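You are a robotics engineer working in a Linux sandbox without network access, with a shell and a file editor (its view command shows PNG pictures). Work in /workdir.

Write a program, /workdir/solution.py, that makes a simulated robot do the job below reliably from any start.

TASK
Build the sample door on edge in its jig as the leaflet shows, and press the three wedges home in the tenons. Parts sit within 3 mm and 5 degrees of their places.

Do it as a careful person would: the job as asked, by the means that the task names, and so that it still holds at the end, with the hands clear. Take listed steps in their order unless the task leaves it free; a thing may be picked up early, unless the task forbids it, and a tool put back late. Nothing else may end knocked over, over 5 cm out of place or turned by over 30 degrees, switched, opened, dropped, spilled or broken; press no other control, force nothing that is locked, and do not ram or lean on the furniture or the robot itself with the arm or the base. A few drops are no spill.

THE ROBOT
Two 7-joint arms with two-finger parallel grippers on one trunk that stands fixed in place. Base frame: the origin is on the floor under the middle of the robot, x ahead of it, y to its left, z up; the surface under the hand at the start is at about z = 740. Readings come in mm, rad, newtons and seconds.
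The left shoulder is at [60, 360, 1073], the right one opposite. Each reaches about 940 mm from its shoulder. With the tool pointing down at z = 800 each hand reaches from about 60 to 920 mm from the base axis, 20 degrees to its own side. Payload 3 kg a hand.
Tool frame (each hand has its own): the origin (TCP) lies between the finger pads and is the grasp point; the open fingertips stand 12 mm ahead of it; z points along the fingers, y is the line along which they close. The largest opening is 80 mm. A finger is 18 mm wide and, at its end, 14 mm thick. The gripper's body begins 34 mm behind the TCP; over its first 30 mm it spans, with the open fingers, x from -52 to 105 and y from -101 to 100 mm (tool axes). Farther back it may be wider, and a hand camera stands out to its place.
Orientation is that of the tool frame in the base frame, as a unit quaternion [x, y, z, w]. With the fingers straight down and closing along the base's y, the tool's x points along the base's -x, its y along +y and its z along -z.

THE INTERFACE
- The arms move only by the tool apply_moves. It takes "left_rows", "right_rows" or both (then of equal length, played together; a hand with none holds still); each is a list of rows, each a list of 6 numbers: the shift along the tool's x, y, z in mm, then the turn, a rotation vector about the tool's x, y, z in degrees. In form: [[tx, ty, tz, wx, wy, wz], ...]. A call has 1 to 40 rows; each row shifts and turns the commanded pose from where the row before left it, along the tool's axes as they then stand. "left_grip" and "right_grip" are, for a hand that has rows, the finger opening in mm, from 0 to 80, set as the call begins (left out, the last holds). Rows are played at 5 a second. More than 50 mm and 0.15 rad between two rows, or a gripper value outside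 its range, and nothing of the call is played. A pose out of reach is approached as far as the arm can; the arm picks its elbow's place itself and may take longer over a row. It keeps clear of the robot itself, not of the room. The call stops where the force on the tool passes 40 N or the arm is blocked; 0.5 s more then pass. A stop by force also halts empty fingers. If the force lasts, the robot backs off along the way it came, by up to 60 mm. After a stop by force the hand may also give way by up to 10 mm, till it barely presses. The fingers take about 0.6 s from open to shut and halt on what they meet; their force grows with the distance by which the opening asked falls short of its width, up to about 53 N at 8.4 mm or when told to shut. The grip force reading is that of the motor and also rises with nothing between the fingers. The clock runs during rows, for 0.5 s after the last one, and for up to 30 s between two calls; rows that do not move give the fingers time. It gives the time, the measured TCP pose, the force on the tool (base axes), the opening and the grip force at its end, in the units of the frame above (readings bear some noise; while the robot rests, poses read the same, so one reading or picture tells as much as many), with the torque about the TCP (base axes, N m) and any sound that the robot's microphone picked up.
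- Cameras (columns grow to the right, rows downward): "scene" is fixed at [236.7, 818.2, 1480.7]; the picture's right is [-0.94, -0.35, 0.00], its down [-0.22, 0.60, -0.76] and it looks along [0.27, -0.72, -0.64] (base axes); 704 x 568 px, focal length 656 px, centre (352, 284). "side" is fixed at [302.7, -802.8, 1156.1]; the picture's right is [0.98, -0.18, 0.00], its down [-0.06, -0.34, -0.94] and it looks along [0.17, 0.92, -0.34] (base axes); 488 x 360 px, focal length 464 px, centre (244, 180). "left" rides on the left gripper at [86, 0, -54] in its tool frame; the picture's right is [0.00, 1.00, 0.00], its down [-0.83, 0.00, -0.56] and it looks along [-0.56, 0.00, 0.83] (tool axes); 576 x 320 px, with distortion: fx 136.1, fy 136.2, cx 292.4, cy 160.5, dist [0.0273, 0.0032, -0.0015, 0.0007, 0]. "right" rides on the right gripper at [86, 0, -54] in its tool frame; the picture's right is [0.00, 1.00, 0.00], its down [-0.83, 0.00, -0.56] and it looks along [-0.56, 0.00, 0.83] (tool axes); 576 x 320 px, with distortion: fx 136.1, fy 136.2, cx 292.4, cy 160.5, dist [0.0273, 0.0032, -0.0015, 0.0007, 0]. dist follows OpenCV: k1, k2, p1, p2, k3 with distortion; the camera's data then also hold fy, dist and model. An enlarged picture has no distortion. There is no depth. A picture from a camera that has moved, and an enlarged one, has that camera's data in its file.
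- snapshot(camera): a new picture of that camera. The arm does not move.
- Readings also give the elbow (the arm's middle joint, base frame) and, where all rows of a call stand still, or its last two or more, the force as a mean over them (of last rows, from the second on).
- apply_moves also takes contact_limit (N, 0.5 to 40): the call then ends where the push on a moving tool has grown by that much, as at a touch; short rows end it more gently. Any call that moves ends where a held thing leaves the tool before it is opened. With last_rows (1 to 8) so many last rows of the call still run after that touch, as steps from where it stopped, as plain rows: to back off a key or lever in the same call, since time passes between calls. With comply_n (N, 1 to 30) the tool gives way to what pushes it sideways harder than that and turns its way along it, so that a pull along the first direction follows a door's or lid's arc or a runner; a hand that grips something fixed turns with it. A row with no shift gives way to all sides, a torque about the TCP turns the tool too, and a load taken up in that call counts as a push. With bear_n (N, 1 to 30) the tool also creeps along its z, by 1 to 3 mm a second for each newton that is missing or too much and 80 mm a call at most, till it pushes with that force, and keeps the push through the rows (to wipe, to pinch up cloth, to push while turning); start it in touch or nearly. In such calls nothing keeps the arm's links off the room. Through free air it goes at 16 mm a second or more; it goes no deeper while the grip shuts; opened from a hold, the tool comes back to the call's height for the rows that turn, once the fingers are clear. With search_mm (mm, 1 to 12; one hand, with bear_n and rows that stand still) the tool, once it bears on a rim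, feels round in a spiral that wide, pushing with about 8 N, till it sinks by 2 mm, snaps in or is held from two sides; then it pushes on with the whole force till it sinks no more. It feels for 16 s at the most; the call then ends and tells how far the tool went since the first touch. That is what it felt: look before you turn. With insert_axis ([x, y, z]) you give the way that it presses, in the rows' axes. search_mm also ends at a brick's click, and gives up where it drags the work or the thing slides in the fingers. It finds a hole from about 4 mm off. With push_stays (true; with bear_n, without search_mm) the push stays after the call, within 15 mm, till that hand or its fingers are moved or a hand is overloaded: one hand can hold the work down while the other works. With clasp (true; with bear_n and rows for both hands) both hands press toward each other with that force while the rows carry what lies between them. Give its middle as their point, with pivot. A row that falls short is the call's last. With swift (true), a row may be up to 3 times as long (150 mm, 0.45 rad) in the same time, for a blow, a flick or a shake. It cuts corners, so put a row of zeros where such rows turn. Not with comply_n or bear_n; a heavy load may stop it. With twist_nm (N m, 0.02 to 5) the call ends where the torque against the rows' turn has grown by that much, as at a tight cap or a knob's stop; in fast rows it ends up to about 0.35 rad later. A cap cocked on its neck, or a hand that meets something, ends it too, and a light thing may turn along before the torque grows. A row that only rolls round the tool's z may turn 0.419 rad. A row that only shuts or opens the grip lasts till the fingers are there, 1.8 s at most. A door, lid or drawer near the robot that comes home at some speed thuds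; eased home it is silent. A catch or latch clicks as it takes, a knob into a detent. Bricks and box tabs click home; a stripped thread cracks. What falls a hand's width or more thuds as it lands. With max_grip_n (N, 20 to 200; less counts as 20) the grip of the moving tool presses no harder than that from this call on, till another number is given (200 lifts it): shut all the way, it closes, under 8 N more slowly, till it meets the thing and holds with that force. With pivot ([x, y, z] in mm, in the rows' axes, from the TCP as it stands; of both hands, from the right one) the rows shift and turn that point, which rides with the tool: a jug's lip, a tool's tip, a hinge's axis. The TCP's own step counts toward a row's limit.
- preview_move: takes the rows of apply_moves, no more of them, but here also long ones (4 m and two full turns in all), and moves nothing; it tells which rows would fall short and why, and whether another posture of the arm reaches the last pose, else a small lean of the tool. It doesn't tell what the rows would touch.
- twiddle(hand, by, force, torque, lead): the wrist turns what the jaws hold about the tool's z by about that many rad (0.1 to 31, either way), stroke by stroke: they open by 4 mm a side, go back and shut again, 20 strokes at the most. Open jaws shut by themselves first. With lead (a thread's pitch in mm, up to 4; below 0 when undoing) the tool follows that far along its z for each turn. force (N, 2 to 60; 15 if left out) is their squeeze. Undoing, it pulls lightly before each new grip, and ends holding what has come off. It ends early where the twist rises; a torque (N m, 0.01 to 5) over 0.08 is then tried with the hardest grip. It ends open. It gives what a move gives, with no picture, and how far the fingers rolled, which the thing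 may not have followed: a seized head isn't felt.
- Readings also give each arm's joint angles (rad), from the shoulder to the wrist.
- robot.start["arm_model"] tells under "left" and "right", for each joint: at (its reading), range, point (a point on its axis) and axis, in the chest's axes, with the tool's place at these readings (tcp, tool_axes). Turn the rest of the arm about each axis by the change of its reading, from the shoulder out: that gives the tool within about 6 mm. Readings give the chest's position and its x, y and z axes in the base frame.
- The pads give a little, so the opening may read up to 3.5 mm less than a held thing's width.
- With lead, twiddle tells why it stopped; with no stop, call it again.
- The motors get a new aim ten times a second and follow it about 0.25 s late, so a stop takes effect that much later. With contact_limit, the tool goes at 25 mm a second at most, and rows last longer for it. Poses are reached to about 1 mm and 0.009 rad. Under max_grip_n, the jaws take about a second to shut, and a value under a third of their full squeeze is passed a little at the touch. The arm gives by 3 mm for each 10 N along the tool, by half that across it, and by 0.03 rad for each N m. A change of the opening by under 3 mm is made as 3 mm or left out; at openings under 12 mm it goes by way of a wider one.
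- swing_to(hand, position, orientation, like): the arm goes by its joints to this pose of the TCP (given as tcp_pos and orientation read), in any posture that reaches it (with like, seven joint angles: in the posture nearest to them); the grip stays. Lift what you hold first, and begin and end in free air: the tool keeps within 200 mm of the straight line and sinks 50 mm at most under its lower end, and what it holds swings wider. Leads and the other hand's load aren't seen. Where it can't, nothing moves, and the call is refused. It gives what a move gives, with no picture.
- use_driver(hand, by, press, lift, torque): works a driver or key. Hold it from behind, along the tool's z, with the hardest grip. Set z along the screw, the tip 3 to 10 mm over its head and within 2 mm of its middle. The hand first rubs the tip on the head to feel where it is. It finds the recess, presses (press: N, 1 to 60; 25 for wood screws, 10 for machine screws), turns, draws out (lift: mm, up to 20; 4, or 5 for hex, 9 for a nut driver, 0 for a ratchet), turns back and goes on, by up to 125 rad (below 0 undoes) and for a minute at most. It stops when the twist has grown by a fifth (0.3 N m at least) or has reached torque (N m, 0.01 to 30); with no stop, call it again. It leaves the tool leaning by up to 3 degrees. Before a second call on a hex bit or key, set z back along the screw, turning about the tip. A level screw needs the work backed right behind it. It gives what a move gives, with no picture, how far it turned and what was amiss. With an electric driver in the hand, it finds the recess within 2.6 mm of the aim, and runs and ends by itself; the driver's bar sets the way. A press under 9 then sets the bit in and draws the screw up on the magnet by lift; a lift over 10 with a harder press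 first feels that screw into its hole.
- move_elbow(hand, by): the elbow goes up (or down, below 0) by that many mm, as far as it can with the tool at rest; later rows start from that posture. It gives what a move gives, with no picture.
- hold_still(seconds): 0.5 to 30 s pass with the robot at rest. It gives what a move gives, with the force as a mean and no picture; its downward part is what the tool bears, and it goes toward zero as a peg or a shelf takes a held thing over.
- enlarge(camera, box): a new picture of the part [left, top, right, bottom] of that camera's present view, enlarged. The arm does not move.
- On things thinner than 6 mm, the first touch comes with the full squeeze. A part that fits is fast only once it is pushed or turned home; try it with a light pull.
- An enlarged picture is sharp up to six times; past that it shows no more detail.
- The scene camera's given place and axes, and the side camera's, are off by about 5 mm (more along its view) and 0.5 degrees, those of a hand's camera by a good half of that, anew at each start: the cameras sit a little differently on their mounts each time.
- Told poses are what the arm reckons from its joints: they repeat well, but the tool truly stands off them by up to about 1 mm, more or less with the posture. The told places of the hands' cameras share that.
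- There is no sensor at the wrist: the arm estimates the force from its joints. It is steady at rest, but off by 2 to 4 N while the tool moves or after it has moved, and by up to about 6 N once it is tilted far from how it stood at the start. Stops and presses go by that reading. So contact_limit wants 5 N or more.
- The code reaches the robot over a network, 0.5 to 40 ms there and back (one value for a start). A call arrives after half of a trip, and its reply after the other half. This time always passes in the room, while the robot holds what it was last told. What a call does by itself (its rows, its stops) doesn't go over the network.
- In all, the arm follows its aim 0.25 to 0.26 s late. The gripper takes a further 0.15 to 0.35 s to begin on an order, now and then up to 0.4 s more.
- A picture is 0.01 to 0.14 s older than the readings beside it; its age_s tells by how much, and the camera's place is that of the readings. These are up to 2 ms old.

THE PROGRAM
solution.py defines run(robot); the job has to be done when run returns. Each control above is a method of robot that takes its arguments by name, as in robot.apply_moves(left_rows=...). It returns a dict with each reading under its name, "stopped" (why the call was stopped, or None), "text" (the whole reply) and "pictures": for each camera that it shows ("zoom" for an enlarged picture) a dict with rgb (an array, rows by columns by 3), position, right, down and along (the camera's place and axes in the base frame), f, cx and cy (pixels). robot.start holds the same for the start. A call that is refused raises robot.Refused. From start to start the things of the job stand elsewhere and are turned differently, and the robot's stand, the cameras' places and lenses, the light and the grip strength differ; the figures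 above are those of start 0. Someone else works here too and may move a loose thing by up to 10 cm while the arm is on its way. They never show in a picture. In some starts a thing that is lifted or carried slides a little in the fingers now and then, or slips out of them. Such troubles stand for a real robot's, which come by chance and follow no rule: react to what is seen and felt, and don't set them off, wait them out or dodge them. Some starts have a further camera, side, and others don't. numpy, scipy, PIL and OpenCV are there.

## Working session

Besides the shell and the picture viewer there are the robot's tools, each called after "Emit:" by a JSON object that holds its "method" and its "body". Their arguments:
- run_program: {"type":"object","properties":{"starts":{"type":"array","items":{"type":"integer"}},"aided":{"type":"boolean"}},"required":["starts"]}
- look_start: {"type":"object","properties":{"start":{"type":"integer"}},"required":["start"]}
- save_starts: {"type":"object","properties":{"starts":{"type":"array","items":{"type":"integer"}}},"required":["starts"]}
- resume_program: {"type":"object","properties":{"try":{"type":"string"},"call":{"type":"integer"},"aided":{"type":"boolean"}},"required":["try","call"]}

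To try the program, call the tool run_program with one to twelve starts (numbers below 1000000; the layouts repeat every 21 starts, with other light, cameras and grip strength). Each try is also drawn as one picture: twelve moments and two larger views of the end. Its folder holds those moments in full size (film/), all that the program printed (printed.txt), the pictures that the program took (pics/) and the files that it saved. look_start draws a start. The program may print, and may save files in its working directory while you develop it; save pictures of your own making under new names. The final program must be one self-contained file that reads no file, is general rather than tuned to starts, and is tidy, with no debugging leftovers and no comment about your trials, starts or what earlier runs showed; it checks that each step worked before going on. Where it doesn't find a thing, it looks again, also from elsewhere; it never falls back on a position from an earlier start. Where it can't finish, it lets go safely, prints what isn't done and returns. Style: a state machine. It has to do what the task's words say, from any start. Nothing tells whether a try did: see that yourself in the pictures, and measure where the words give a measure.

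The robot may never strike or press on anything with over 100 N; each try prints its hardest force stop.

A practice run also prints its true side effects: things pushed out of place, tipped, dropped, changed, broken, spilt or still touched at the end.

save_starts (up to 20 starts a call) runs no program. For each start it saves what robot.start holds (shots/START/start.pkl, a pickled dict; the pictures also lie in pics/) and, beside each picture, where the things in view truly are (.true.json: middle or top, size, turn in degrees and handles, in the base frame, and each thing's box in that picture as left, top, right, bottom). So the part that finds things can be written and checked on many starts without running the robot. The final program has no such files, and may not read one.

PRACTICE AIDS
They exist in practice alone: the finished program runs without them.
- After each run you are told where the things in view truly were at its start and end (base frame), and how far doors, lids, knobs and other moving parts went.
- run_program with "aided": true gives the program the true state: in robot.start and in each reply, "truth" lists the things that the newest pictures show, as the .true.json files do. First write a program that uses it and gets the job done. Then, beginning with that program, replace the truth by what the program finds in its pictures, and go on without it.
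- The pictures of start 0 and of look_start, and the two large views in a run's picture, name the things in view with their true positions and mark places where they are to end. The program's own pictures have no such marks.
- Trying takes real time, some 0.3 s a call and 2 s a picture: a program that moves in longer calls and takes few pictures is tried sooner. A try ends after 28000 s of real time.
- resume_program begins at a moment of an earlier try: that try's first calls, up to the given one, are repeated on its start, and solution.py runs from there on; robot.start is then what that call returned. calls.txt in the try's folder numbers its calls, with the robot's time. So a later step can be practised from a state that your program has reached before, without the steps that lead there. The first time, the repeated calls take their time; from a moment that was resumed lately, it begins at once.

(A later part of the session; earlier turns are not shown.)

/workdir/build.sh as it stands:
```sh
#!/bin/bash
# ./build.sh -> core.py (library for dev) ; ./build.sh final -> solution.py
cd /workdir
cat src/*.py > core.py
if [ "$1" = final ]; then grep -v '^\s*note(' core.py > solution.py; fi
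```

```bash
cd /workdir && cat src/70_hands*
```

```text
# ---------------------------------------------------------------- taking, passing on and setting down

ROLLS = (-18, -12, -6, 6, 12, 18)
STAND_OFF = 60.0
FIRM = np.array([0.6, 0.6, 0.6, 0.01, 0.012, 0.01])     # how well a grip is known, and how far a part may slide in it
SLID = np.array([4.0, 1.0, 4.0, 0.02, 0.1, 0.02])

# How a part may be set down: on a face if the hold allows it, else with an end first or on edge.
FLAT = [(turn(axis, angle), 0) for axis in (X, Y) for angle in (90, -90)]
ASLANT = [(turn(axis, angle), 20 + abs(abs(angle) - 90) / 5) for slant in (15, 30, 50) for axis in (X, Y)
          for angle in (90 + slant, 90 - slant, slant - 90, -slant - 90)]
ON_EDGE = [(np.eye(4), 20), (turn(X, 180), 20)]
RESTS = {"stile": [(np.eye(4), 0), (turn(X, 90), 3), (turn(X, -90), 3), (turn(X, 180), 6)],
         "rail": FLAT + ASLANT, "board": FLAT[:2] + ON_EDGE + ASLANT, "wedge": FLAT + ON_EDGE + ASLANT}


class Lost(Trouble):
    """A thing is not where it was thought to be."""


class Pick:
    """A way for one arm to take one thing."""

    def __init__(self, cost, arm, thing, grasp, opening):
        self.cost, self.arm, self.thing, self.grasp, self.opening = cost, arm, thing, grasp, opening


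class Hands(Cell):
    def pick_costs(self, arm, thing, grasps, extra=()):
        obstacles = np.vstack([self.room_for(arm, [thing]), *extra])
        costs, openings = free_grasps(thing.pose, grasps, obstacles)
        return arm.reach_costs(thing.pose @ grasps.poses, costs, obstacles), openings

    def plan_pick(self, thing, onward=None, extra=()):
        """The best way to take the thing, or None.  onward(arm, grasps) gives the cost of what follows."""
        best = None
        for rolls in ((0,), ROLLS):
            grasps = grasps_of(thing.name, rolls)
            for arm in self.arms:
                costs, openings = self.pick_costs(arm, thing, grasps, extra)
                free = np.flatnonzero(np.isfinite(costs))
                if len(free):
                    totals = costs[free] + (onward(arm, grasps[free]) if onward else 0)
                    totals += 2 * thing.failures.get(arm.name, 0) * np.random.default_rng(0).random(len(free))
                    i = free[totals.argmin()]
                    if best is None or totals.min() < best[0]:
                        best = totals.min(), Pick(costs[i], arm, thing, grasps[i], openings[i])
            if best and best[1].cost < 2.5:
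                break

    def covered(self, thing, others):
        """True if one of the others lies on the thing."""
        others = [other.boxes() for other in others if other is not thing]
        lifted = moved_boxes(raised(np.tile(thing.pose, (3, 1, 1)), (4, 10, 20)), thing.shape.boxes)
        return bool(others) and least_gaps(lifted, np.vstack(others)).min() < -1.5

    def confirm(self, arm, thing):
        """Look at the thing from close by and put its pose right."""
        near = [other for other in self.things if other is not thing and other.loose
                and box_gaps(other.boxes(), thing.boxes(), 90).min() < 90]
        views = self.close_look(arm, [thing] + near, arm.tool[:3, 3] + 60 * arm.tool[:3, 2], 190, 0.45)
        spread = np.array([3, 3, 3, 0.03, 0.03, 0.03])
        trials = [Thing(thing.name, thing.shape, pose) for pose in (thing.pose, levelled(thing.pose))]
        others = [other for other in self.things if other is not thing]
        value, best = max((quality(place_exactly(views, trial, others, (6.0, 3.0, 1.2), spread)), i)
                          for i, trial in enumerate(trials))
        note(f"confirm {thing.name} q {value:.2f} moved {np.round(apart(thing.pose, trials[best].pose), 1)}", views=views, things=[trials[best]] + near)
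        if value < 0.4:
            raise Lost(f"the {thing.name} is not where it was")
        thing.pose = trials[best].pose
        for other in near:
            support = place_exactly(views, Thing(other.name, other.shape, other.pose),
                                    [each for each in self.things if each is not other], (3.0, 1.5), spread / 2)
            if len(support) > 60 and support.mean() < 0.25:
                raise Lost(f"the {other.name} is not where it was")

    def close_on(self, arm, thing, tool, way, grasp):
        """Go in along the way, shut the fingers and check the width of what they hold."""
        start = arm.tool
        self.straight(arm, offset(tool, -22 * way))
        if self.straight(arm, tool, 8, contact_limit=8):
            self.straight(arm, start)
            raise Lost(f"the fingers met something beside the {thing.name}")
        self.set_grip(arm, 0)
        if not grasp.widths - 11 < arm.opening < grasp.widths + 2.5 or arm.opening < 3:
            self.set_grip(arm, min(80, max(arm.opening, grasp.widths) + 8))
            self.straight(arm, start)
            raise Lost(f"the fingers did not get the {thing.name}")
        grip = inverse(arm.tool) @ thing.pose @ grasp.poses @ inverse(grasp.holds)
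        arm.held, arm.grip = thing, offset(grip, (inverse(grasp.holds)[1, 3] - grip[1, 3]) * Y)

    def lift(self, arm, height=70.0):
        """Take the hand up, by the freest of a few straight ways."""
        obstacles, ways = self.obstacles(arm), [Z, -way_in(arm.tool)]
        ways += [unit(Z + 0.4 * rotation(angle * Z) @ X) for angle in np.arange(8) * np.pi / 4]

        def freedom(way):
            tools = np.array([offset(arm.tool, way * distance) for distance in (8, 20, 40, height)])
            if not arm.solve(tools[-1], arm.joints)[1][0]:
                return -np.inf
            return np.minimum(arm.gaps(tools, obstacles, None, arm.load()), 3).sum() + way[2]

        way, start = max(ways, key=freedom), arm.tool
        stopped = self.straight(arm, offset(start, 20 * way), 10, contact_limit=15)
        stopped = stopped or self.straight(arm, offset(start, height * way))
        if stopped:
            raise Lost(f"the {arm.name} hand was stopped as it rose: {stopped}")

    def take_up(self, pick):
        arm, thing = pick.arm, pick.thing
        self.park(self.other(arm))
        self.set_grip(arm, pick.opening)
        tool = thing.pose @ pick.grasp.poses
        self.travel(arm, offset(tool, -STAND_OFF * way_in(tool)))
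        self.confirm(arm, thing)
        tool = thing.pose @ pick.grasp.poses
        if arm.gaps(tool, self.obstacles(arm, [thing]))[0] < -0.3:
            return False
        thing.failures[arm.name] = thing.failures.get(arm.name, 0) + 1
        self.close_on(arm, thing, tool, way_in(tool), pick.grasp)
        self.lift(arm)
        self.measure_grip(arm)
        thing.failures = {}
        return True

    def measure_grip(self, arm, views=None):
        """Find how the held part lies in the fingers, also after it has slid."""
        thing = arm.held
        if arm.opening < 3:
            raise Lost(f"the {thing.name} has left the fingers")
        views = views or self.close_look(arm, [thing], arm.tool[:3, 3], 200)
        others = [other for other in self.things if other is not thing]
        slides = sorted(itertools.product((-16, -8, 0, 8, 16), (0, 8), range(-30, 31, 6)), key=lambda s: np.abs(s).sum())
        best = (0.0, None)
        for count, (x, z, angle) in enumerate([(0, 0, 0)] + slides):
            spread = np.abs(np.kron(np.eye(2), arm.grip[:3, :3].T)) @ (SLID if count else FIRM)
            trial = Thing(thing.name, thing.shape, arm.tool @ shift(x, 0, z) @ turn(Y, angle) @ arm.grip)
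            value = quality(place_exactly(views, trial, others, (5.0, 2.0, 1.0), spread))
            value -= 0.04 * (count > 0) + (abs(x) + z + abs(angle)) / 1000
            best = max(best, (value, trial.pose), key=lambda pair: pair[0])
            if count and best[0] > (0.55 if thing.shape.colour == "wood" else 0.45):
                break
        note(f"grip {thing.name} q {best[0]:.2f} after {(x, z, angle)} opening {arm.opening} change {to_twist(inverse(arm.tool) @ best[1] @ inverse(arm.grip)) * [1, 1, 1, 57, 57, 57] if best[0] else 0}", views=views, things=[Thing(thing.name, thing.shape, best[1] if best[0] else thing.pose)])
        if best[0] < 0.3:
            raise Trouble(f"the {thing.name} cannot be made out in the fingers")
        thing.pose, arm.grip = best[1], inverse(arm.tool) @ best[1]

    def let_go(self, arm, play=9.0):
        """Open the fingers as far as there is room and take the hand away."""
        thing, arm.held = arm.held, None
        openings = np.minimum(arm.opening + 2 * np.array([play, 6, 4]), 80)
        gaps = arm.gaps([arm.tool] * 3, self.obstacles(arm, [thing]), openings)
        self.set_grip(arm, openings[np.argmax(np.minimum(gaps, 1))])
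        stopped = self.straight(arm, offset(arm.tool, -STAND_OFF * way_in(arm.tool)), 12)
        if stopped:
            raise Lost(f"the {arm.name} hand caught on its way back: {stopped}")

    # -- from hand to hand

    def meeting_places(self, holder, others, costs):
        """Tool poses for the holder, best first, at which the free hand should reach one of the others."""
        partner, chance, count = self.other(holder), np.random.default_rng(0), 30000
        parts = np.tile(np.eye(4), (count, 1, 1))
        parts[:, :3, :3] = Rotation.random(count, random_state=0).as_matrix()
        parts[:, :3, 3] = (chance.uniform((-170, -200, 110), (0, 200, 360), (count, 3))
                           + (self.bench[0, 3], 0, BENCH_HEIGHT))
        parts[:len(others)] = holder.held.pose
        which = np.arange(count) % len(others)
        tools = {holder: parts @ inverse(holder.grip), partner: parts @ others[which]}
        total = costs[which] + (parts[:, 2, 3] - BENCH_HEIGHT) / 250
        guess = total.copy()
        for arm, tool in tools.items():
            wrist = tool[:, :3, 3] - 215 * tool[:, :3, 2]
            guess += (np.linalg.norm(tool[:, :3, 2] - unit((0.3, -0.6 * arm.side, -0.7)), axis=1) ** 2
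                      + ((np.linalg.norm(wrist - arm.pivots[0], axis=1) - 520) / 170) ** 2)
        guess[:len(others)] = -1
        kept, joints = np.argsort(guess)[:900], {}
        total = total[kept]
        for arm in self.arms:
            joints[arm], strain = arm.postures(tools[arm][kept])
            total += strain + 0.4 * np.abs(joints[arm] - arm.joints).max(1)
        room = np.vstack([self.room(), holder.base_box(), partner.base_box()])
        for k in np.argsort(total)[:min(250, np.isfinite(total).sum())]:
            mine, theirs = tools[holder][kept[k]], tools[partner][kept[k]]
            held = holder.boxes(mine, joints[holder][k])
            if (holder.gaps(mine, room, None, holder.load(), joints[holder][k])[0] > 45
                    and holder.gaps(along_z(mine, -STAND_OFF), room)[0] > 20
                    and partner.gaps(theirs, room, None, None, joints[partner][k])[0] > 30
                    and box_gaps(partner.link_boxes(joints[partner][k])[0], held).min() > 45
                    and partner.gaps(theirs, held[-4:])[0] > 45):
                note(f"meet cost {total[k]:.1f} at {parts[kept[k], :3, 3]} stay {kept[k] < len(others)}")
                yield mine

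    def meet(self, holder, others, costs):
        """Bring the held part to where the free hand reaches one of the other tool poses, given in the part's frame.

        Both hands go there; returns the index of the pose.
        """
        partner = self.other(holder)
        for tool in itertools.islice(self.meeting_places(holder, others, costs), 12):
            if apart(tool, holder.tool)[0] > 1:
                if holder.gaps(tool, partner.boxes(), None, holder.load(), holder.postures(tool)[0])[0] < 30:
                    self.park(partner)
                if not self.try_travel(holder, tool):
                    continue
            tools, obstacles = holder.held.pose @ others, self.obstacles(partner)
            joints, strain = partner.postures(tools)
            total = costs + strain + 0.4 * np.abs(joints - partner.joints).max(1)
            total[partner.gaps(tools, obstacles, None, None, joints) < 10] = np.inf
            total[partner.gaps(tools, self.room(), None, None, joints) < 20] = np.inf
            for i in np.argsort(total)[:3]:
                if total[i] < costs.min() + 5 and self.try_travel(partner, tools[i]):
                    return i
        raise Trouble("the hands find no place to meet")

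    @staticmethod
    def beside(hold, width, grasps):
        """The gap between a hand that holds a part and another that comes to each of the grasps."""
        stages = ((0, 0), (0, 20), (30, 20), (60, 20))
        holding = np.vstack([moved_boxes(along_z(hold, -back), hand_boxes(width + play)) for back, play in stages])
        return np.min([least_gaps(moved_boxes(along_z(grasps.holds, -back), hand_boxes(grasps.widths + play)), holding, 25)
                       for back, play in stages], axis=0)

    def pass_on(self, giver, grasps, costs):
        """Hand the held part to the other hand, which takes it with one of the cheapest of these grasps."""
        taker, thing = self.other(giver), giver.held
        best = np.argsort(costs)[:min(6, (costs < costs.min() + 1.5).sum())]
        self.set_grip(taker, min(80, grasps.widths[best].max() + 22))
        grasp = grasps[best[self.meet(giver, along_z(grasps.holds[best], -STAND_OFF), costs[best])]]
        self.set_grip(taker, min(80, grasp.widths + 22))
        views = self.close_look(taker, [thing], thing.pose[:3, 3], 200, 0.4, 2)
        seen = Thing(thing.name, thing.shape, thing.pose)
        others = [other for other in self.things if other is not thing]
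        value = quality(place_exactly(views, seen, others, (7.0, 3.0, 1.2), np.array([3, 3, 3, 0.02, 0.02, 0.02])))
        note(f"pass_on q {value:.2f} moved {np.round(apart(seen.pose, thing.pose), 1)}", views=views, things=[seen])
        if value < 0.35:
            self.measure_grip(giver)
            return
        tool = seen.pose @ grasp.holds
        self.close_on(taker, seen, tool, tool[:3, 2], grasp)
        taker.held, giver.held = thing, None
        self.set_grip(giver, min(80, giver.opening + 20))
        if self.straight(giver, along_z(giver.tool, -STAND_OFF - 20), 12):
            raise Trouble(f"the {giver.name} hand caught on the {thing.name}")
        self.park(giver)
        self.measure_grip(taker)

    def identify(self, holder):
        """Tell a held rail's kind, and which way its groove faces, from a look at each narrow side."""
        thing, looker, grooved = holder.held, self.other(holder), []
        hand = moved_boxes(inverse(holder.grip), hand_boxes(holder.opening))
        for side in (1, -1):
            strip = np.array([(19 * side, 0, z) for z in range(-65, 50, 10)])
            poses, hidden = [], []
            for rise, aside, roll in itertools.product((-40, 0, 40), (-20, 0, 20), range(0, 360, 60)):
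                pose = (shift(18 * side, 0, -10) @ turn(Z, aside + 90 * (1 - side)) @ turn(Y, rise - 90) @ turn(Z, roll)
                        @ shift(z=-190) @ shift(*-looker.mount[:3, 3]))
                eye = (pose @ looker.mount)[:3, 3]
                if least_gaps(moved_boxes(pose[None], hand_boxes(looker.opening)), hand)[0] > 30:
                    poses.append(pose)
                    hidden.append(np.isfinite(rays_into_boxes(eye, unit(strip - eye), hand)).mean())
            self.meet(holder, np.array(poses), 5 * np.array(hidden))
            views = self.close_look(looker, [thing], thing.pose[:3, 3], 200, 0.3, 1)
            grooved.append(groove_darkness(views, thing, side) > 0.25)
        if not any(grooved):
            raise Trouble("no groove is seen on the rail")
        thing.name = "lock rail" if all(grooved) else "end rail"
        thing.shape, thing.sure = SHAPES[thing.name], True
        if not grooved[0]:
            holder.grip = holder.grip @ turn(Z, 180)
            thing.pose = holder.tool @ holder.grip

    # -- making room

    def easy_grasps(self, thing):
        """A few grasps at the middle and the ends of the part, from above as it lies."""
        grasps = grasps_of(thing.name)
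        upright = np.flatnonzero((thing.pose @ grasps.poses)[:, 2, 2] < -0.97)
        return grasps[upright[np.argsort(grasps.costs[upright])]]

    def ease(self, poses, grasps, obstacles):
        """For each pose of a part, the room (up to 12 mm) that its freest grasp has, less where it is hard to reach."""
        tools = (poses[:, None] @ grasps.poses).reshape(-1, 4, 4)
        boxes = moved_boxes(tools, np.tile(hand_boxes(grasps.widths + 16), (len(poses), 1, 1)))
        lowest = obstacles[:, 2] < BENCH_HEIGHT
        room = np.minimum(least_gaps(boxes, obstacles[~lowest], 12), least_gaps(boxes, obstacles[lowest], 12) * 10)
        reach = np.min([np.abs(np.linalg.norm((tools[:, :3, 3] - arm.pivots[0])[:, :2], axis=1) - 550)
                        for arm in self.arms], axis=0)
        return (room - np.maximum(reach - 190, 0) / 4).reshape(len(poses), -1).max(1)

    def on_bench(self, points, margin):
        local = moved(inverse(self.bench), points)[..., :2]
        return ((local > np.maximum(BENCH_TOP[0], WORK_AREA[0])[:2] + margin)
                & (local < BENCH_TOP[-1, :2] - margin)).all(-1)

    def plan_drag(self, thing, extra):
        """The cheapest way to slide a lying part, by the fingertips on its back, to where it can be grasped."""
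        box = thing.boxes()[0]
        axes, along = box[6:].reshape(3, 3), thing.pose[:3, :3] @ thing.shape.length_axis
        top = box[:3] + Z * (np.abs(axes[2]) @ box[3:6])
        if np.abs(axes[2]).max() < 0.99 or abs(along[2]) > 0.1:
            return None
        obstacles = self.room([thing])
        moves = np.array([shift(*(top + (x, y, 0))) @ turn(Z, yaw) @ shift(*-top) for x, y, yaw in itertools.product(
            range(-120, 121, 12), (0, -12, 12, -30, 30, -55, 55, -85, 85, -120, 120, -170, 170), range(-45, 46, 9))])
        sizes = np.array([distance + 1.5 * angle for distance, angle in (apart(move @ thing.pose, thing.pose) for move in moves)])
        lifted = raised(thing.pose, 2.5)
        least = min(box_gaps(thing.boxes(lifted), obstacles).min(), 2) - 0.5
        left = np.flatnonzero(self.on_bench((moves @ thing.pose)[:, :3, 3], 45)
                              & (least_gaps(thing.boxes(moves @ lifted), obstacles, 5) > 1.5))
        paths = np.array([between(lifted, move @ lifted, 1e9, 1e9, 8) for move in moves[left]]).reshape(-1, 4, 4)
        left = left[least_gaps(thing.boxes(paths), obstacles, 5).reshape(-1, 8).min(1) > least]
        grasps = self.easy_grasps(thing)
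        grasps = grasps[np.unique(np.c_[(grasps.poses[:, :3, 3] @ thing.shape.length_axis).round(), grasps.poses[:, :3, 0].round()],
                                  axis=0, return_index=True)[1]]
        ease = self.ease(np.concatenate([moves[left] @ thing.pose, thing.pose[None]]), grasps, np.vstack([obstacles, *extra]))
        gain = ease[:-1] - ease[-1] - sizes[left] / 25
        opening = float(np.clip(2 * box[3:6].max() - 45, 0, 75))
        presses = [frame(np.column_stack([np.cross(side * unit(along * (1, 1, 0)), -Z), side * unit(along * (1, 1, 0)), -Z]), top)
                   @ turn(Y, tilt) @ shift(9 * np.sign(tilt), 0, -12) for tilt in (0, -15, 15, -30, 30) for side in (1, -1)]
        for k in np.argsort(-gain)[:min(30, (gain > 0).sum())]:
            options = []
            for arm, press in itertools.product(self.arms, presses):
                tools = np.array([raised(press, 40), press, *between(press, moves[left[k]] @ press, 1e9, 1e9, 4)])
                room = self.room_for(arm, [thing])
                if arm.gaps(tools, room, opening).min() > 3:
                    options.append((arm.reach_costs(tools, 4 * (1 + tools[:, 2, 2]), room).max(), arm, press))
            cost, arm, press = min(options, key=lambda option: option[0], default=(np.inf, None, None))
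            if np.isfinite(cost):
                note(f"drag {thing.name} by {(moves[left[k]] @ thing.pose - thing.pose)[:3, 3]} {apart(moves[left[k]], np.eye(4))[1]:.0f} deg ease {ease[-1]:.1f} -> {ease[k]:.1f} {arm.name} cost {cost:.1f}")
                return arm, thing, inverse(thing.pose) @ press, opening, moves[left[k]] @ thing.pose
        return None

    def drag(self, arm, thing, press, opening, goal):
        self.park(self.other(arm))
        self.set_grip(arm, opening)
        self.travel(arm, raised(thing.pose @ press, STAND_OFF))
        self.confirm(arm, thing)
        self.straight(arm, raised(thing.pose @ press, 12))
        touched = self.straight(arm, raised(thing.pose @ press, -4), 3, contact_limit=5)
        if touched:
            end = goal @ press
            end[2, 3] = arm.tool[2, 3]
            self.straight(arm, end, 7, bear_n=7, insert_axis=(-arm.tool[2, :3]).tolist())
            thing.pose = goal
        self.lift(arm, 50)

    def plan_parking(self, arm, extra):
        """A tool pose that sets the held part down where it can be taken again although the extra boxes stand."""
        thing, obstacles = arm.held, self.room_for(arm)
        spots = [moved(self.bench, (x, y, 0)) for x in range(-215, 320, 25) for y in range(-480, 450, 30)]
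        best = (np.inf, None)
        for face, penalty in RESTS[family(thing.name)]:
            if penalty >= best[0]:
                break
            face = raised(face, -moved(face, thing.shape.corners)[:, 2].min())
            if (face @ inverse(arm.grip))[2, 2] > -0.2:
                continue
            turns = np.array([turn(Z, yaw) @ face for yaw in range(0, 360, 15)])
            poses = offset(np.tile(turns, (len(spots), 1, 1)), np.repeat(spots, len(turns), 0))
            poses = poses[self.on_bench(posed_points(poses, thing.shape.corners), 8).all(1)]
            clear = least_gaps(thing.boxes(poses), obstacles[obstacles[:, 2] > BENCH_HEIGHT], 30)
            poses, clear = poses[clear > 12], clear[clear > 12]
            costs = penalty + np.linalg.norm(poses[:, :3, 3] - thing.pose[:3, 3], axis=1) / 300 + (30 - clear) / 12
            poses, costs = poses[np.argsort(costs)[:1500]], np.sort(costs)[:1500]
            grasps = self.easy_grasps(Thing(thing.name, thing.shape, face))
            again = grasps[np.flatnonzero(np.linalg.norm(grasps.poses[:, :3, 3], axis=1) < 50)[:12]]
            if len(again.poses) and len(poses):
                costs += np.where(self.ease(poses, again, np.vstack([self.room(), *extra])) > 7, 0, 15)
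            tools = poses @ inverse(arm.grip)
            costs += np.where(arm.gaps(tools, obstacles, min(80, arm.opening + 14)) > 0.3, 0, np.inf)
            costs += np.degrees(np.arccos(np.clip((tools[:, :3, 0] @ arm.tool[:3, 0]), -1, 1))) / 150
            costs = arm.reach_costs(tools, costs, obstacles)
            if len(costs) and costs.min() < best[0]:
                best = costs.min(), tools[costs.argmin()]
        return best[1]

    def set_down(self, arm, tool):
        self.park(self.other(arm))
        self.travel(arm, raised(tool, 45))
        self.straight(arm, raised(tool, 12))
        self.straight(arm, raised(tool, -3), 4, contact_limit=6)
        self.let_go(arm)
```

```bash
cd /workdir && cat src/80_door* src/90_job*
```

```text
# ---------------------------------------------------------------- fitting the parts into the door

STILE_TOP = JIG_FLOOR + 2 * STILE_HALF
TENON_TOP = STILE_TOP - SHOULDER_LOW + RAIL_HALF
DOOR_TOP = STILE_TOP - SHOULDER_LOW + SHOULDER_HIGH + 2 * STILE_HALF

# A part goes in tilted, so that one long edge of it dips under the rim, and is slid against the far
# wall before it is set upright.  Height of the rim over the bench, half width at that edge, tilt
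# (degrees), where the edge starts and ends across the door, how deep it dips.
ENTRIES = {"hinge stile": (26.0, 11.0, 8.0, -2.5, 1.2, 3.3), "rail": (STILE_TOP, 4.5, 15.0, -2.3, 2.0, 2.5),
           "board": (TENON_TOP, 4.5, 0.0, 0.0, 0.0, 2.0), "lock stile": (TENON_TOP, SLOT, 20.0, 3.5, -2.0, 2.2),
           "wedge": (DOOR_TOP, 4.3, 12.0, -1.5, 1.3, 2.0)}


class Seat:
    """A place in the door, in the jig's frame, and the thing that sits there."""

    def __init__(self, name, x, z, base=None, turned=False):
        self.name, self.base, self.thing = name, base, None
        self.place, self.spin = shift(x, 0, z), turn(Z, 180 * turned)
        self.entry = ENTRIES.get(name) or ENTRIES[family(name)]
        self.bottom = SHAPES[name].low[2]
        self.depth = self.entry[0] - z - self.bottom
        self.play = 0.7 if name == "hinge stile" else 1.3      # step along the door between attempts

    def takes(self, thing):
        return thing.name == self.name if thing.sure else family(thing.name) == family(self.name)

    def pose(self, jig, across=0.0, height=0.0, tilt=0.0):
        """The seated pose, or one that is shifted and tilted about the leading edge."""
        door = self.base.thing.pose @ inverse(self.base.place) if self.base and self.base.thing else jig
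        edge = shift(0, self.entry[1], self.bottom)
        return door @ self.place @ shift(0, across, height) @ edge @ turn(X, -tilt) @ inverse(edge) @ self.spin

    def hover(self, jig):
        """Over the rim; a stile waits to one side, where it does not hide the door from the camera."""
        return self.pose(jig, 30 if family(self.name) == "stile" else self.entry[3], self.depth + 12, self.entry[2])

    def way_in(self, jig):
        _, _, tilt, start, end, dip = self.entry
        steps = [(start, -12, tilt), (start, -4, tilt), (start, dip, tilt), (start, dip, tilt)]
        if tilt:
            steps += [((start + end) / 2, dip, tilt), (end, dip, tilt), (end, dip + 0.4, tilt)]
            steps += [(end, dip + 0.4 + 2 * t, tilt * (1 - t)) for t in np.linspace(0, 1, 7)[1:]]
            steps += [(end, dip + 3.5, 0), (0, dip + 3.5, 0)]
        return [self.pose(jig, across, self.depth - depth, angle) for across, depth, angle in steps]


def leaflet_steps():
    """The seats, step by step as the leaflet shows them."""
    hinge = Seat("hinge stile", 0, JIG_FLOOR + STILE_HALF)
    lock, rail = Seat("lock stile", 0, DOOR_TOP - STILE_HALF, hinge), STILE_TOP - SHOULDER_LOW
    rails = [Seat("end rail", -PITCH, rail, hinge), Seat("lock rail", 0, rail, hinge),
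             Seat("end rail", PITCH, rail, hinge, True)]
    boards = [[Seat(colour + " board", x, STILE_TOP - GROOVE + BOARD_HALF * (2 * row + 1), hinge)
               for x in (PITCH / 2, -PITCH / 2)] for row, colour in enumerate(("red", "white", "red"))]
    wedges = [Seat("wedge", x, TENON_TOP - FORK_DEPTH + WEDGE_HALF, lock) for x in (0, PITCH, -PITCH)]
    return [[hinge], rails, *boards, [lock], wedges]


class Fitter(Hands):
    def __init__(self, robot):
        super().__init__(robot)
        self.steps = leaflet_steps()
        self.seats = [seat for step in self.steps for seat in step]

    @property
    def jig(self):
        return self.thing("jig").pose

    def built(self):
        return [seat.thing for seat in self.seats if seat.thing]

    def seat_costs(self, arm, seat, holds, widths):
        """For tool poses in the part's frame: the cost of fitting it so, which way round, and the height to let go at."""
        obstacles, symmetries = self.room_for(arm), SHAPES[seat.name].symmetries
        costs, drops = np.full((2, len(symmetries), len(holds)), np.inf)
        board = family(seat.name) == "board"
        heights, needed = ([135, 110, *range(84, -1, -6)], 3.0) if board else ([24, 12, 0], 0.3)
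        for k, symmetry in enumerate(symmetries):
            tools = seat.pose(self.jig) @ symmetry @ holds
            left = np.flatnonzero((tools[:, 2, 2] < -0.45) & (tools[:, 2, 3] > seat.pose(self.jig)[2, 3] - 4)
                                  & ((widths < 20) | (not board)))
            if not len(left):
                continue
            hand, room = hand_boxes(widths[left] + 8), np.full(len(tools), -1.0)
            free = np.min([least_gaps(moved_boxes(pose @ symmetry @ holds[left], hand), obstacles, 5)
                           for pose in (seat.hover(self.jig), seat.way_in(self.jig)[2])], axis=0) > 0.5
            for height in [h for h in heights if h < seat.depth]:
                gaps = least_gaps(moved_boxes(raised(tools[left[free]], height), hand[free]), obstacles, 5)
                free[free] = gaps > needed
                drops[k, left[free]], room[left[free]] = height, gaps[gaps > needed]
            cost = (3 * (1 + tools[:, 2, 2]) + 3 * np.abs(tools[:, :3, 1] @ self.jig[:3, 0]) + drops[k] / 25
                    + np.maximum(4 - room, 0) / 4)
            cost[drops[k] > (85 if board else 0)] = np.inf
            costs[k] = arm.reach_costs(raised(tools, np.minimum(drops[k], 100)), cost, obstacles)
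        best, each = costs.argmin(0), np.arange(len(holds))
        return costs[best, each], best, drops[best, each]

    def seat_grasps(self, arm, name, seats):
        """The square grasps that let the arm fit the part into one of the seats, with all their costs."""
        grasps = grasps_of(name)
        costs = grasps.costs + np.min([self.seat_costs(arm, seat, grasps.holds, grasps.widths)[0] for seat in seats], axis=0)
        if family(name) == "rail":
            costs += 1.5 * (grasps.widths > 10)
        return grasps[np.isfinite(costs)], costs[np.isfinite(costs)]

    def bear(self, arm, force):
        """Push straight down with that force."""
        return self.follow(arm, [arm.tool] * 10, bear_n=force, insert_axis=(-arm.tool[2, :3]).tolist())

    def line_up(self, arm, seat):
        """Look at the held part and the door together.  Returns the arm's error there."""
        references = [self.thing("jig"), *self.built()]
        rim = moved(seat.pose(self.jig), (0, 0, seat.depth + seat.bottom))
        views = self.close_look(arm, [arm.held, *references], rim, 150 if family(seat.name) == "stile" else 100, 0.25, 4)
        error = self.arm_error(views, references)
        self.measure_grip(arm, views)
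        note(f"line_up {seat.name} {seat.place[0, 3]} {arm.name} error {to_twist(inverse(arm.tool) @ error @ arm.tool) * [1, 1, 1, 57, 57, 57]}", views=views, things=references)
        return error

    def sink(self, arm, seat, goal, drop):
        """Lower the part that has entered its seat.  True once it is deep enough; a wedge has to snap home."""
        self.straight(arm, raised(goal, 0 if drop else -6), 5, contact_limit=18)
        note(f"  lowered drop {drop} at {to_twist(inverse(goal) @ arm.tool) * [1, 1, 1, 57, 57, 57]} force {arm.force}")
        if arm.opening < 3:
            raise Lost(f"the {seat.name} has left the fingers")
        if seat.name != "wedge":
            return arm.tool[2, 3] - goal[2, 3] < 3
        if arm.tool[2, 3] - goal[2, 3] < 10 and "snap" not in self.sounds:
            self.bear(arm, 30)
            if "snap" not in self.sounds:
                self.straight(arm, raised(arm.tool, -11), 1.5)
            note(f"  pressed at {to_twist(inverse(goal) @ arm.tool) * [1, 1, 1, 57, 57, 57]} force {arm.force}")
        return "snap" in self.sounds

    def insert(self, arm, seat):
        """Bring the held part into its seat and let it go.  False if the hold does not allow that."""
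        thing, self.sounds = arm.held, ""
        self.park(self.other(arm))
        for attempt, along in enumerate((0.0, 0.0, 1.0, -1.0, 2.0, -2.0)):
            costs, which, drops = self.seat_costs(arm, seat, inverse(arm.grip)[None], np.array([arm.opening]))
            if not np.isfinite(costs[0]):
                return False
            symmetry, hover = thing.shape.symmetries[which[0]], seat.hover(self.jig)
            if attempt == 0:
                self.travel(arm, raised(hover, 35) @ symmetry @ inverse(arm.grip))
            self.straight(arm, hover @ symmetry @ inverse(arm.grip))
            before = arm.grip
            error = offset(self.line_up(arm, seat), self.jig[:3, 0] * along * seat.play)
            if max(apart(before, arm.grip)) > 4:
                continue
            hold = symmetry @ inverse(arm.grip)
            way = [error @ pose @ hold for pose in seat.way_in(self.jig)]
            stopped = self.follow(arm, between(arm.tool, way[0], 12, 3) + way[1:])
            note(f"  entered {attempt} {stopped} at {to_twist(inverse(way[-1] @ inverse(hold) @ inverse(symmetry)) @ arm.tool @ inverse(hold) @ inverse(symmetry)) * [1, 1, 1, 57, 57, 57]} force {arm.force}")
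            if not stopped and self.sink(arm, seat, error @ seat.pose(self.jig, 0, drops[0]) @ hold, drops[0]):
                self.let_go(arm)
                seat.thing, thing.pose, thing.loose = thing, seat.pose(self.jig), False
                return True
            if self.straight(arm, raised(arm.tool, way[0][2, 3] - arm.tool[2, 3]), 6):
                raise Trouble(f"the {thing.name} is stuck")
        raise Trouble(f"the {thing.name} does not go in")

    def inspect(self, views, seat):
        """The seat's thing as the views show it, and whether it is there: True, False or None for hidden."""
        nominal, others = seat.pose(self.jig), [thing for thing in self.things if thing is not seat.thing]
        best = (-1.0, None)
        for height in (0, 5, 10):
            seen = Thing(seat.name, SHAPES[seat.name], raised(nominal, height))
            support = place_exactly(views, seen, others, (4.0, 2.0, 1.0), np.array([1, 1, 2, 0.01, 0.01, 0.01]))
            best = max(best, (quality(support) - height / 150, seen), key=lambda pair: pair[0])
        value, seen = best
        share, count = coloured_share(views, seen, others)
        note(f"check {seat.name} {seat.place[0, 3]} q {value:.2f} n {len(support)} colour {share:.2f} {count} off {to_twist(inverse(nominal) @ seen.pose) * [1, 1, 1, 57, 57, 57]}")
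        if value < 0.35:
            seen.pose = nominal
        return seen, None if count < 5 else share > 0.6 and (value > 0.25 or family(seat.name) == "board")

    def view_door(self, arm, seats):
        """Pictures of the door's face from the robot's side that show the things in these seats."""
        things = [self.thing("jig"), *self.built()]
        wanted = np.vstack([moved(seat.pose(self.jig), seat.thing.shape.lattice(0)) for seat in seats])
        middle = (wanted.mean(0) + np.mean([thing.pose[:3, 3] for thing in things], axis=0)) / 2
        eyes = [(middle + self.jig[:3, :3] @ (x * arm.side, y, z), abs(x) / 40 + abs(y - z - 10) / 70)
                for x in (0, 50, 110) for y, z in ((240, 160), (210, 200), (170, 240), (120, 280))]
        if not self.aim(arm, middle, eyes, wanted):
            return []
        views = self.close_look(arm, things, middle, 230, 0.45, 4)
        fit(views, things[:2], station_priors(views), self.things, (3.0, 1.2))
        note("view_door", views=views, things=things)
        return views

# ---------------------------------------------------------------- the job as a state machine

class Job(Fitter):
    """Each state is a method that returns the name of the next state, or None at the end."""

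    PATIENCE = 25

    def __init__(self, robot):
        super().__init__(robot)
        self.state, self.troubles = "start", []
        self.arm, self.task, self.open = None, None, []     # the arm at work, its plan, the seats it works for
        self.passes = 0

    def run(self):
        while self.state:
            note(f"== {self.state}", job=self)
            try:
                self.state = getattr(self, self.state)()
            except (Trouble, self.robot.Refused) as trouble:
                print(f"Trouble in state {self.state}: {trouble}")
                note(f"TROUBLE {trouble}")
                self.troubles.append(trouble)
                if self.state == "finish":
                    break
                self.state = "recover" if len(self.troubles) < self.PATIENCE else "finish"

    def start(self):
        views = self.first_look() + self.survey(STATIONS[0])
        self.calibrate(views)
        self.take_stock(views)
        return "choose"

    def search(self):
        views = self.survey(STATIONS[0])
        fit(views, self.things[:len(FIXTURES)], station_priors(views), self.things, (3.0, 1.2))
        self.take_stock(views)
        return "choose"

    def take_stock(self, views):
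        """Find all parts anew; if some are missing, once more with pictures from other places."""
        if not self.find_parts(views):
            self.find_parts(views + self.survey(STATIONS[1]))

    def find_parts(self, views):
        failures = [thing for thing in self.things if thing.failures]
        self.things = [thing for thing in self.things if not thing.loose]
        for seat in self.seats:
            if seat.thing and self.inspect(views, seat)[1] is False:
                self.things.remove(seat.thing)
                seat.thing = None
        missing = [seat.name for seat in self.seats if not seat.thing]
        for stand, slots, names in (("board rack", RACK_SLOTS, ("red board", "white board")),
                                    ("wedge stand", WEDGE_SLOTS, ("wedge",))):
            for thing in in_slots(views, [self.thing(stand).pose @ slot for slot in slots], names, self.things):
                if thing.name in missing:
                    missing.remove(thing.name)
                    self.add_loose(thing, failures)
        hulls = {}
        for kinds in (("hinge stile", "lock stile"), ("lock rail", "end rail"), ("red board",), ("white board",), ("wedge",)):
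            colour = SHAPES[kinds[0]].colour
            while names := [name for name in kinds if name in missing]:
                if colour not in hulls:
                    hulls[colour] = Hull(views, colour, moved(self.bench, WORK_AREA), self.things)
                thing, value = pick_out(hulls[colour], kinds if "end rail" in kinds else names, self.things)
                note(f"found {thing and thing.name} {value:.2f} {thing and thing.pose[:3, 3]} {thing and thing.pose[2, :3]}")
                if value < 0.35:
                    break
                missing.remove(thing.name if thing.name in names else names[0])
                self.add_loose(thing, failures)
                hulls[colour].explain([thing], [thing])
        note(f"missing {missing}")
        return not missing

    def add_loose(self, thing, earlier):
        thing.loose = True
        self.things.append(thing)
        for other in earlier:
            if apart(other.pose, thing.pose)[0] < 15:
                thing.failures = other.failures

    def finished_door(self):
        return [as_box(block(-162, 162, -13, 13, 0, TENON_TOP + 5), self.jig)]

    def in_the_way(self, thing):
        """True if the thing hinders the building, or the door would hinder taking it."""
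        zone = np.array([as_box(block(-175, 175, -30, 30, 0, 300), self.jig),
                         as_box(block(-200, 200, -125, 125, 52, 300), self.jig)])
        if box_gaps(thing.boxes(), zone).min() < 0:
            return True
        if self.built() or thing.shape.colour != "wood":
            return False
        everything, self.things = self.things, [other for other in self.things if not other.loose]
        pick = self.plan_pick(thing, None, self.finished_door())
        self.things = everything
        return pick is None or pick.cost > 3.2

    def choose(self):
        step = next((step for step in self.steps if not all(seat.thing for seat in step)), None)
        if step is None:
            return "finish"
        seats, loose = [seat for seat in step if not seat.thing], [thing for thing in self.things if thing.loose]
        wanted = [thing for thing in loose if any(seat.takes(thing) for seat in seats)]
        if not wanted:
            raise Lost(f"no {seats[0].name} is found")
        hindering = [thing for thing in loose if thing not in wanted and self.in_the_way(thing)]
        targets, self.open, self.passes = hindering or wanted, [] if hindering else seats, 0
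        note(f"step {seats[0].name} hindering {[(thing.name, thing.pose[:2, 3].round()) for thing in hindering]}")
        bare = [thing for thing in targets if not self.covered(thing, loose)]
        onward = None if hindering else self.onward_costs(seats)
        picks = sorted(filter(None, (self.plan_pick(thing, onward) for thing in bare)), key=lambda pick: pick.cost)
        if picks and picks[0].cost < 3.5:
            self.task = picks[0]
            return "fetch"
        beside = np.vstack([thing.boxes() for thing in targets])
        for thing in loose:
            if (thing not in targets and thing.shape.colour == "wood" and not self.covered(thing, loose)
                    and box_gaps(thing.boxes(), beside).min() < 20):
                self.task = self.plan_pick(thing)
                if self.task and self.task.cost < 3.5:
                    self.open = []
                    return "fetch"
        for thing in bare:
            self.task = self.plan_drag(thing, [])
            if self.task:
                return "slide"
        if not picks:
            raise Trouble(f"the {targets[0].name} cannot be grasped")
        self.task = picks[0]
        return "fetch"

    def onward_costs(self, seats):
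        """A function that prices what follows a grasp: fitting the part at once, or passing it on first."""
        name = seats[0].name
        fitting = {arm: self.seat_grasps(arm, name, seats) for arm in self.arms}

        def onward(arm, grasps):
            costs = np.full(len(grasps.holds), 6.0)
            theirs, their_costs = fitting[self.other(arm)]
            for i in np.argsort(their_costs)[:4]:
                room = self.beside(theirs.holds[i], theirs.widths[i], grasps)
                costs = np.minimum(costs, np.where(room > 6, 2.0 + their_costs[i], np.inf))
            if family(name) == "rail":
                return costs
            return np.min([costs] + [self.seat_costs(arm, seat, grasps.holds, grasps.widths)[0] for seat in seats], axis=0)

        return onward

    def slide(self):
        self.drag(*self.task)
        return "choose"

    def fetch(self):
        self.arm = self.task.arm
        note(f"fetch {self.task.thing.name} at {self.task.thing.pose[:3, 3]} {self.arm.name} cost {self.task.cost:.1f} grasp {self.task.grasp.poses[:3, 3]} z {(self.task.thing.pose @ self.task.grasp.poses)[:3, 2]} width {self.task.grasp.widths} opening {self.task.opening}")
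        if not self.take_up(self.task):
            return "choose"
        return "deliver" if self.open else "put_aside"

    def put_aside(self):
        tool = self.plan_parking(self.arm, self.finished_door())
        if tool is None:
            raise Trouble(f"there is no place for the {self.arm.held.name}")
        thing = self.arm.held
        self.set_down(self.arm, tool)
        return "choose" if self.passes == 0 and np.abs(thing.pose[2, :3]).max() > 0.995 else "search"

    def deliver(self):
        """Fit the held part at once if the hold allows it, else pass it to the other hand."""
        arm, thing = self.arm, self.arm.held
        if not thing.sure:
            self.identify(arm)
        seats, hold = [seat for seat in self.open if seat.takes(thing)], inverse(arm.grip)
        if not seats or self.passes > 4:
            return "put_aside"
        costs = [self.seat_costs(arm, seat, hold[None], np.array([arm.opening]))[0][0] for seat in seats]
        theirs, their_costs = self.seat_grasps(self.other(arm), thing.name, seats)
        their_costs += np.where(self.beside(hold, arm.opening, theirs) > 5, 0, np.inf)
        ours, our_costs = self.seat_grasps(arm, thing.name, seats)
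        options = [min(costs), 2 + their_costs.min(initial=np.inf), 4 + our_costs.min(initial=np.inf)]
        note(f"deliver {thing.name} {arm.name} options {np.round(options, 1)}")
        if not np.isfinite(options).any():
            return "put_aside"
        if np.argmin(options) == 0:
            self.task = seats[np.argmin(costs)]
            return "fit_in"
        if np.argmin(options) == 2:
            best, theirs = ours[our_costs.argmin()], grasps_of(thing.name)
            room = np.minimum(self.beside(hold, arm.opening, theirs), self.beside(best.holds, best.widths, theirs))
            their_costs = np.where(room > 3, theirs.costs + (25 - room) / 10, np.inf)
            if not np.isfinite(their_costs).any():
                return "put_aside"
        self.passes += 1
        self.pass_on(arm, theirs, their_costs)
        self.arm = next(each for each in self.arms if each.held)
        return "deliver"

    def fit_in(self):
        if self.insert(self.arm, self.task):
            return "check"
        self.passes += 1
        return "deliver"

    def check(self):
        """Look whether the newest part sits in its place, and the others still do."""
        for arm in (self.arm, self.other(self.arm)):
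            if self.verify(arm, [self.task]):
                break
        return "choose"

    def verify(self, arm, seats):
        """Raises Lost for a part that is out of its place.  True if these seats were all seen."""
        views, hidden = self.view_door(arm, seats), []
        for seat in self.seats:
            if seat.thing:
                seen, there = self.inspect(views, seat)
                if there is False:
                    raise Lost(f"the {seat.name} does not sit in its place")
                if there is None:
                    hidden.append(seat)
                elif len(self.built()) == 1:
                    seat.thing.pose = seen.pose
        return not set(hidden) & set(seats)

    def recover(self):
        """Carry on with a part that is still in a hand; else take stock again."""
        for arm in self.arms:
            if arm.held and arm.opening < 3:
                arm.held = None
        holder = next((arm for arm in self.arms if arm.held), None)
        if holder is None:
            return "search"
        self.arm, self.passes = holder, self.passes + 2
        if holder.gaps(holder.tool, self.room(), None, holder.load())[0] < 15:
            self.lift(holder, 50)
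        if self.passes < 8:
            self.measure_grip(holder)
        return "deliver" if self.open and self.passes < 5 else "put_aside"

    def finish(self):
        for arm in self.arms:
            self.park(arm)
        undone = [seat.name for seat in self.seats if not seat.thing]
        print("Not done: " + ", ".join(undone) if undone else "The door is built and wedged.")


def run(robot):
    Job(robot).run()
```

```bash
cd /workdir && ls runs | tail -12; ls runs/018_start0 | head; ls runs/018_start0/pics | head -8; head -c 1500 runs/018_start0/calls.txt; cat runs/018_start0/pics/$(ls runs/018_start0/pics | grep zoom.json | head -1); cat dev/hook.py; cat dev/mk.sh; cat dev/lg.sh
```

```text
013_start12
014_start12
015_start12
016_start12
017_start12
018_start0
018_start13
018_start5
019_start0
020_start0
021_start0
022_start0
calls.txt
film
film.png
log.txt
ov
pics
printed.txt
quiet.txt
solution.py
st
000_left.json
000_left.png
000_right.json
000_right.png
000_scene.json
000_scene.png
000_side.json
000_side.png
1 1.0 s apply_moves
2 2.5 s apply_moves
3 4.5 s apply_moves
4 6.1 s apply_moves
5 6.1 s enlarge
6 6.1 s enlarge
7 6.2 s enlarge
8 6.2 s enlarge
9 6.2 s enlarge
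10 6.2 s enlarge
11 6.2 s enlarge
12 6.2 s enlarge
13 10.1 s apply_moves
14 12.3 s apply_moves
15 12.3 s enlarge
16 12.3 s enlarge
17 12.3 s enlarge
18 12.3 s enlarge
19 15.5 s apply_moves
20 16.2 s apply_moves
21 16.2 s enlarge
22 16.2 s enlarge
23 16.2 s enlarge
24 16.2 s enlarge
25 19.0 s apply_moves
26 19.7 s apply_moves
27 19.7 s enlarge
28 19.7 s enlarge
29 19.7 s enlarge
30 19.8 s enlarge
31 22.0 s apply_moves
32 26.1 s apply_moves
33 26.2 s enlarge
34 26.2 s enlarge
35 26.2 s enlarge
36 26.2 s enlarge
37 29.6 s apply_moves
38 29.6 s enlarge
39 29.6 s enlarge
40 29.7 s enlarge
41 29.7 s enlarge
42 32.2 s apply_moves
43 32.2 s enlarge
44 32.2 s enlarge
45 32.3 s enlarge
46 32.3 s enlarge
47 51.3 s apply_moves
48 52.2 s apply_moves
49 57.2 s apply_moves
50 57.2 s enlarge
51 58.4 s apply_moves
52 60.3 s apply_moves
53 65.8 s apply_moves
54 67.2 s apply_moves
55 68.1 s apply_moves
56 75.4 s apply_moves
57 76.2 s apply_moves
58 77.3 s apply_moves
59 81.9 s apply_moves
60 81.9 s enlarge
61 81.9 s enlarge
62 82.0 s enlarge
63 83.0 s apply_moves
64 84.4 s apply_moves
65 86.0 s apply_moves
66 87.4 s apply_moves
67 88.5 s apply_moves
68 88.6 s enlarge
69 88.6 s enlarge
70 88.6 s enlarge
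71 91.0 s apply_moves
72 91.9 s apply_moves
73 91.9 s enlarge
74 92.0 s enlarge
75 92.0 s enlarge
76 96.0 s apply_moves
77 97.9 s apply_m{"position": [372.3, 230.3, 1170.0], "right": [0.0036, 1.0, 0.0048], "down": [0.6549, -0.006, 0.7558], "along": [0.7558, 0.0005, -0.6549], "f": 323.0, "cx": 630.0, "cy": 363.4, "age_s": 0.031}import sys,os,time,pickle,traceback,copy
sys.path.insert(0,'/workdir'); sys.dont_write_bytecode=True
import numpy as np,cv2
np.set_printoptions(precision=2,suppress=True,linewidth=200)
import core
LOG=open('log.txt','w'); T0=time.time(); NOW=[0,0]; PICS=[0]
os.makedirs('ov',exist_ok=True); os.makedirs('st',exist_ok=True)
STOP=[None]; SPY=[None]
class Halt(Exception): pass
def draw(views,things):
    ims=[]
    for v in views:
        im=v.rgb.copy()
        for th in things:
            t=core.Track(v,th,things,1.0)
            if t.count:
                uv=v.project(core.moved(th.pose,t.points))[0]
                for p,q in zip(uv,t.support()):
                    x,y=np.rint(p).astype(int); im[max(y-1,0):y+1,max(x-1,0):x+1]=(0,255,255) if q>.4 else (255,0,255)
        ims.append(im)
    if not ims: return
    w=max(i.shape[1] for i in ims);h=max(i.shape[0] for i in ims)
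    ims=[np.pad(i,((0,h-i.shape[0]),(0,w-i.shape[1]),(0,0))) for i in ims]
    if len(ims)>1 and len(ims)%2: ims.append(ims[0]*0)
    im=np.vstack([np.hstack(ims[i:i+2]) for i in range(0,len(ims),2)])
    PICS[0]+=1; cv2.imwrite(f'ov/{PICS[0]:03d}.jpg',im[...,::-1],[1,90]); return f'ov/{PICS[0]:03d}'
QUIET=open('quiet.txt','w')
def note(text,views=None,things=(),job=None,quiet=False):
    if quiet: return print(NOW[1],text,file=QUIET,flush=True)
    if views: text+=' #'+str(draw(views,things))
    print(f'[{NOW[1]} {NOW[0]:.0f}s r{time.time()-T0:.0f} c{time.process_time():.0f}]',text,file=LOG,flush=True)
    if text.startswith('view_door') and SPY[0].truth:
        print('      truth:','; '.join(f"{t['name']} {t['centre']} z {t['foot_top_z']} yaw {t['yaw']} tilt {t['tilt']}" for t in SPY[0].truth if abs(t['centre'][0]-things[0].pose[0,3])<15 and abs(t['centre'][1]-things[0].pose[1,3])<170).replace('.0',''),file=LOG,flush=True)
    if job is not None:
        r=job.robot; job.robot=None
        p=f'st/{NOW[1]:04d}.pkl'
        pickle.dump(job,open(p if not os.path.exists(p) else p[:-4]+job.state+'.pkl','wb')); job.robot=r
        if STOP[0] and STOP[0](job): raise Halt()
core.note=note
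class Spy:
    def __init__(s,r): s.r=r; s.start=r.start; s.Refused=r.Refused; s.truth=r.start.get('truth'); SPY[0]=s
    def __getattr__(s,k):
        def f(**kw):
            try: rep=getattr(s.r,k)(**kw)
            except s.Refused as e:
                note(f'   > REFUSED {k} {e}'); raise
            NOW[1]+=1
            if 'time_s' in rep: NOW[0]=rep['time_s']
            if rep.get('truth'): s.truth=rep['truth']
            extra=[l for l in rep['text'].split('\n') if not l.startswith(('time_s','left_','right_','chest')) and 'joints allow' not in l]
            if k not in('enlarge','preview_move') and (extra or rep['stopped']): note(f"   > {k} {' '.join(extra)[:200]} |{rep.get('heard')}")
            return rep
        return f
def restore(robot,path):
    job=pickle.load(open(path,'rb')); job.robot=Spy(robot); job.sounds=''; job.troubles=[]
    NOW[1]=int(os.path.basename(path)[:4])
    for t in job.things: t.shape=core.SHAPES[t.name]
    for s in job.seats:
        n=core.Seat(s.name,s.place[0,3],s.place[2,3]); s.entry,s.depth,s.play=n.entry,n.depth,n.play
    return job
def go(job):
    try: job.run()
    except Halt: note('halt')
    except Exception: note(traceback.format_exc()); traceback.print_exc()
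#!/bin/bash
# dev/mk.sh 'stop expr' [run call] : writes a dev stub into solution.py
cd /workdir; ./build.sh
if [ -n "$2" ]; then P=$(ls -d /workdir/runs/$2_*)/st/$(printf %04d $3).pkl; J="restore(robot,'$P')"; else J="core.Job(Spy(robot))"; fi
cat > solution.py <<F
import sys
sys.path.insert(0,'/workdir/dev')
from hook import *
def run(robot):
    STOP[0]=lambda j: $1
    j=$J
    $4
    go(j)
F
#!/bin/bash
# dev/lg.sh RUN START [from call] [to call] : short log
d=$(ls -d /workdir/runs/$(printf %03d $1)_start$2); 
grep -v "N |None$\|\] check\|==\|truth\|view_door\|meet cost\|slot \|step \|deliver " $d/log.txt | sed 's/ [0-9]*s r[0-9]* c[0-9]*\]/]/; s/  */ /g; s/\[ /[/g; s/ \]/]/g; s/ after (0, 0, 0)//; s/; the commanded pose.*//; s/#ov\//#/; s/stops so far: [0-9]*, the hardest at [0-9]* N//' | awk -v a=${3:-0} -v b=${4:-99999} '{n=substr($1,2)+0; if(n>=a&&n<=b)print}' | cut -c1-220
```

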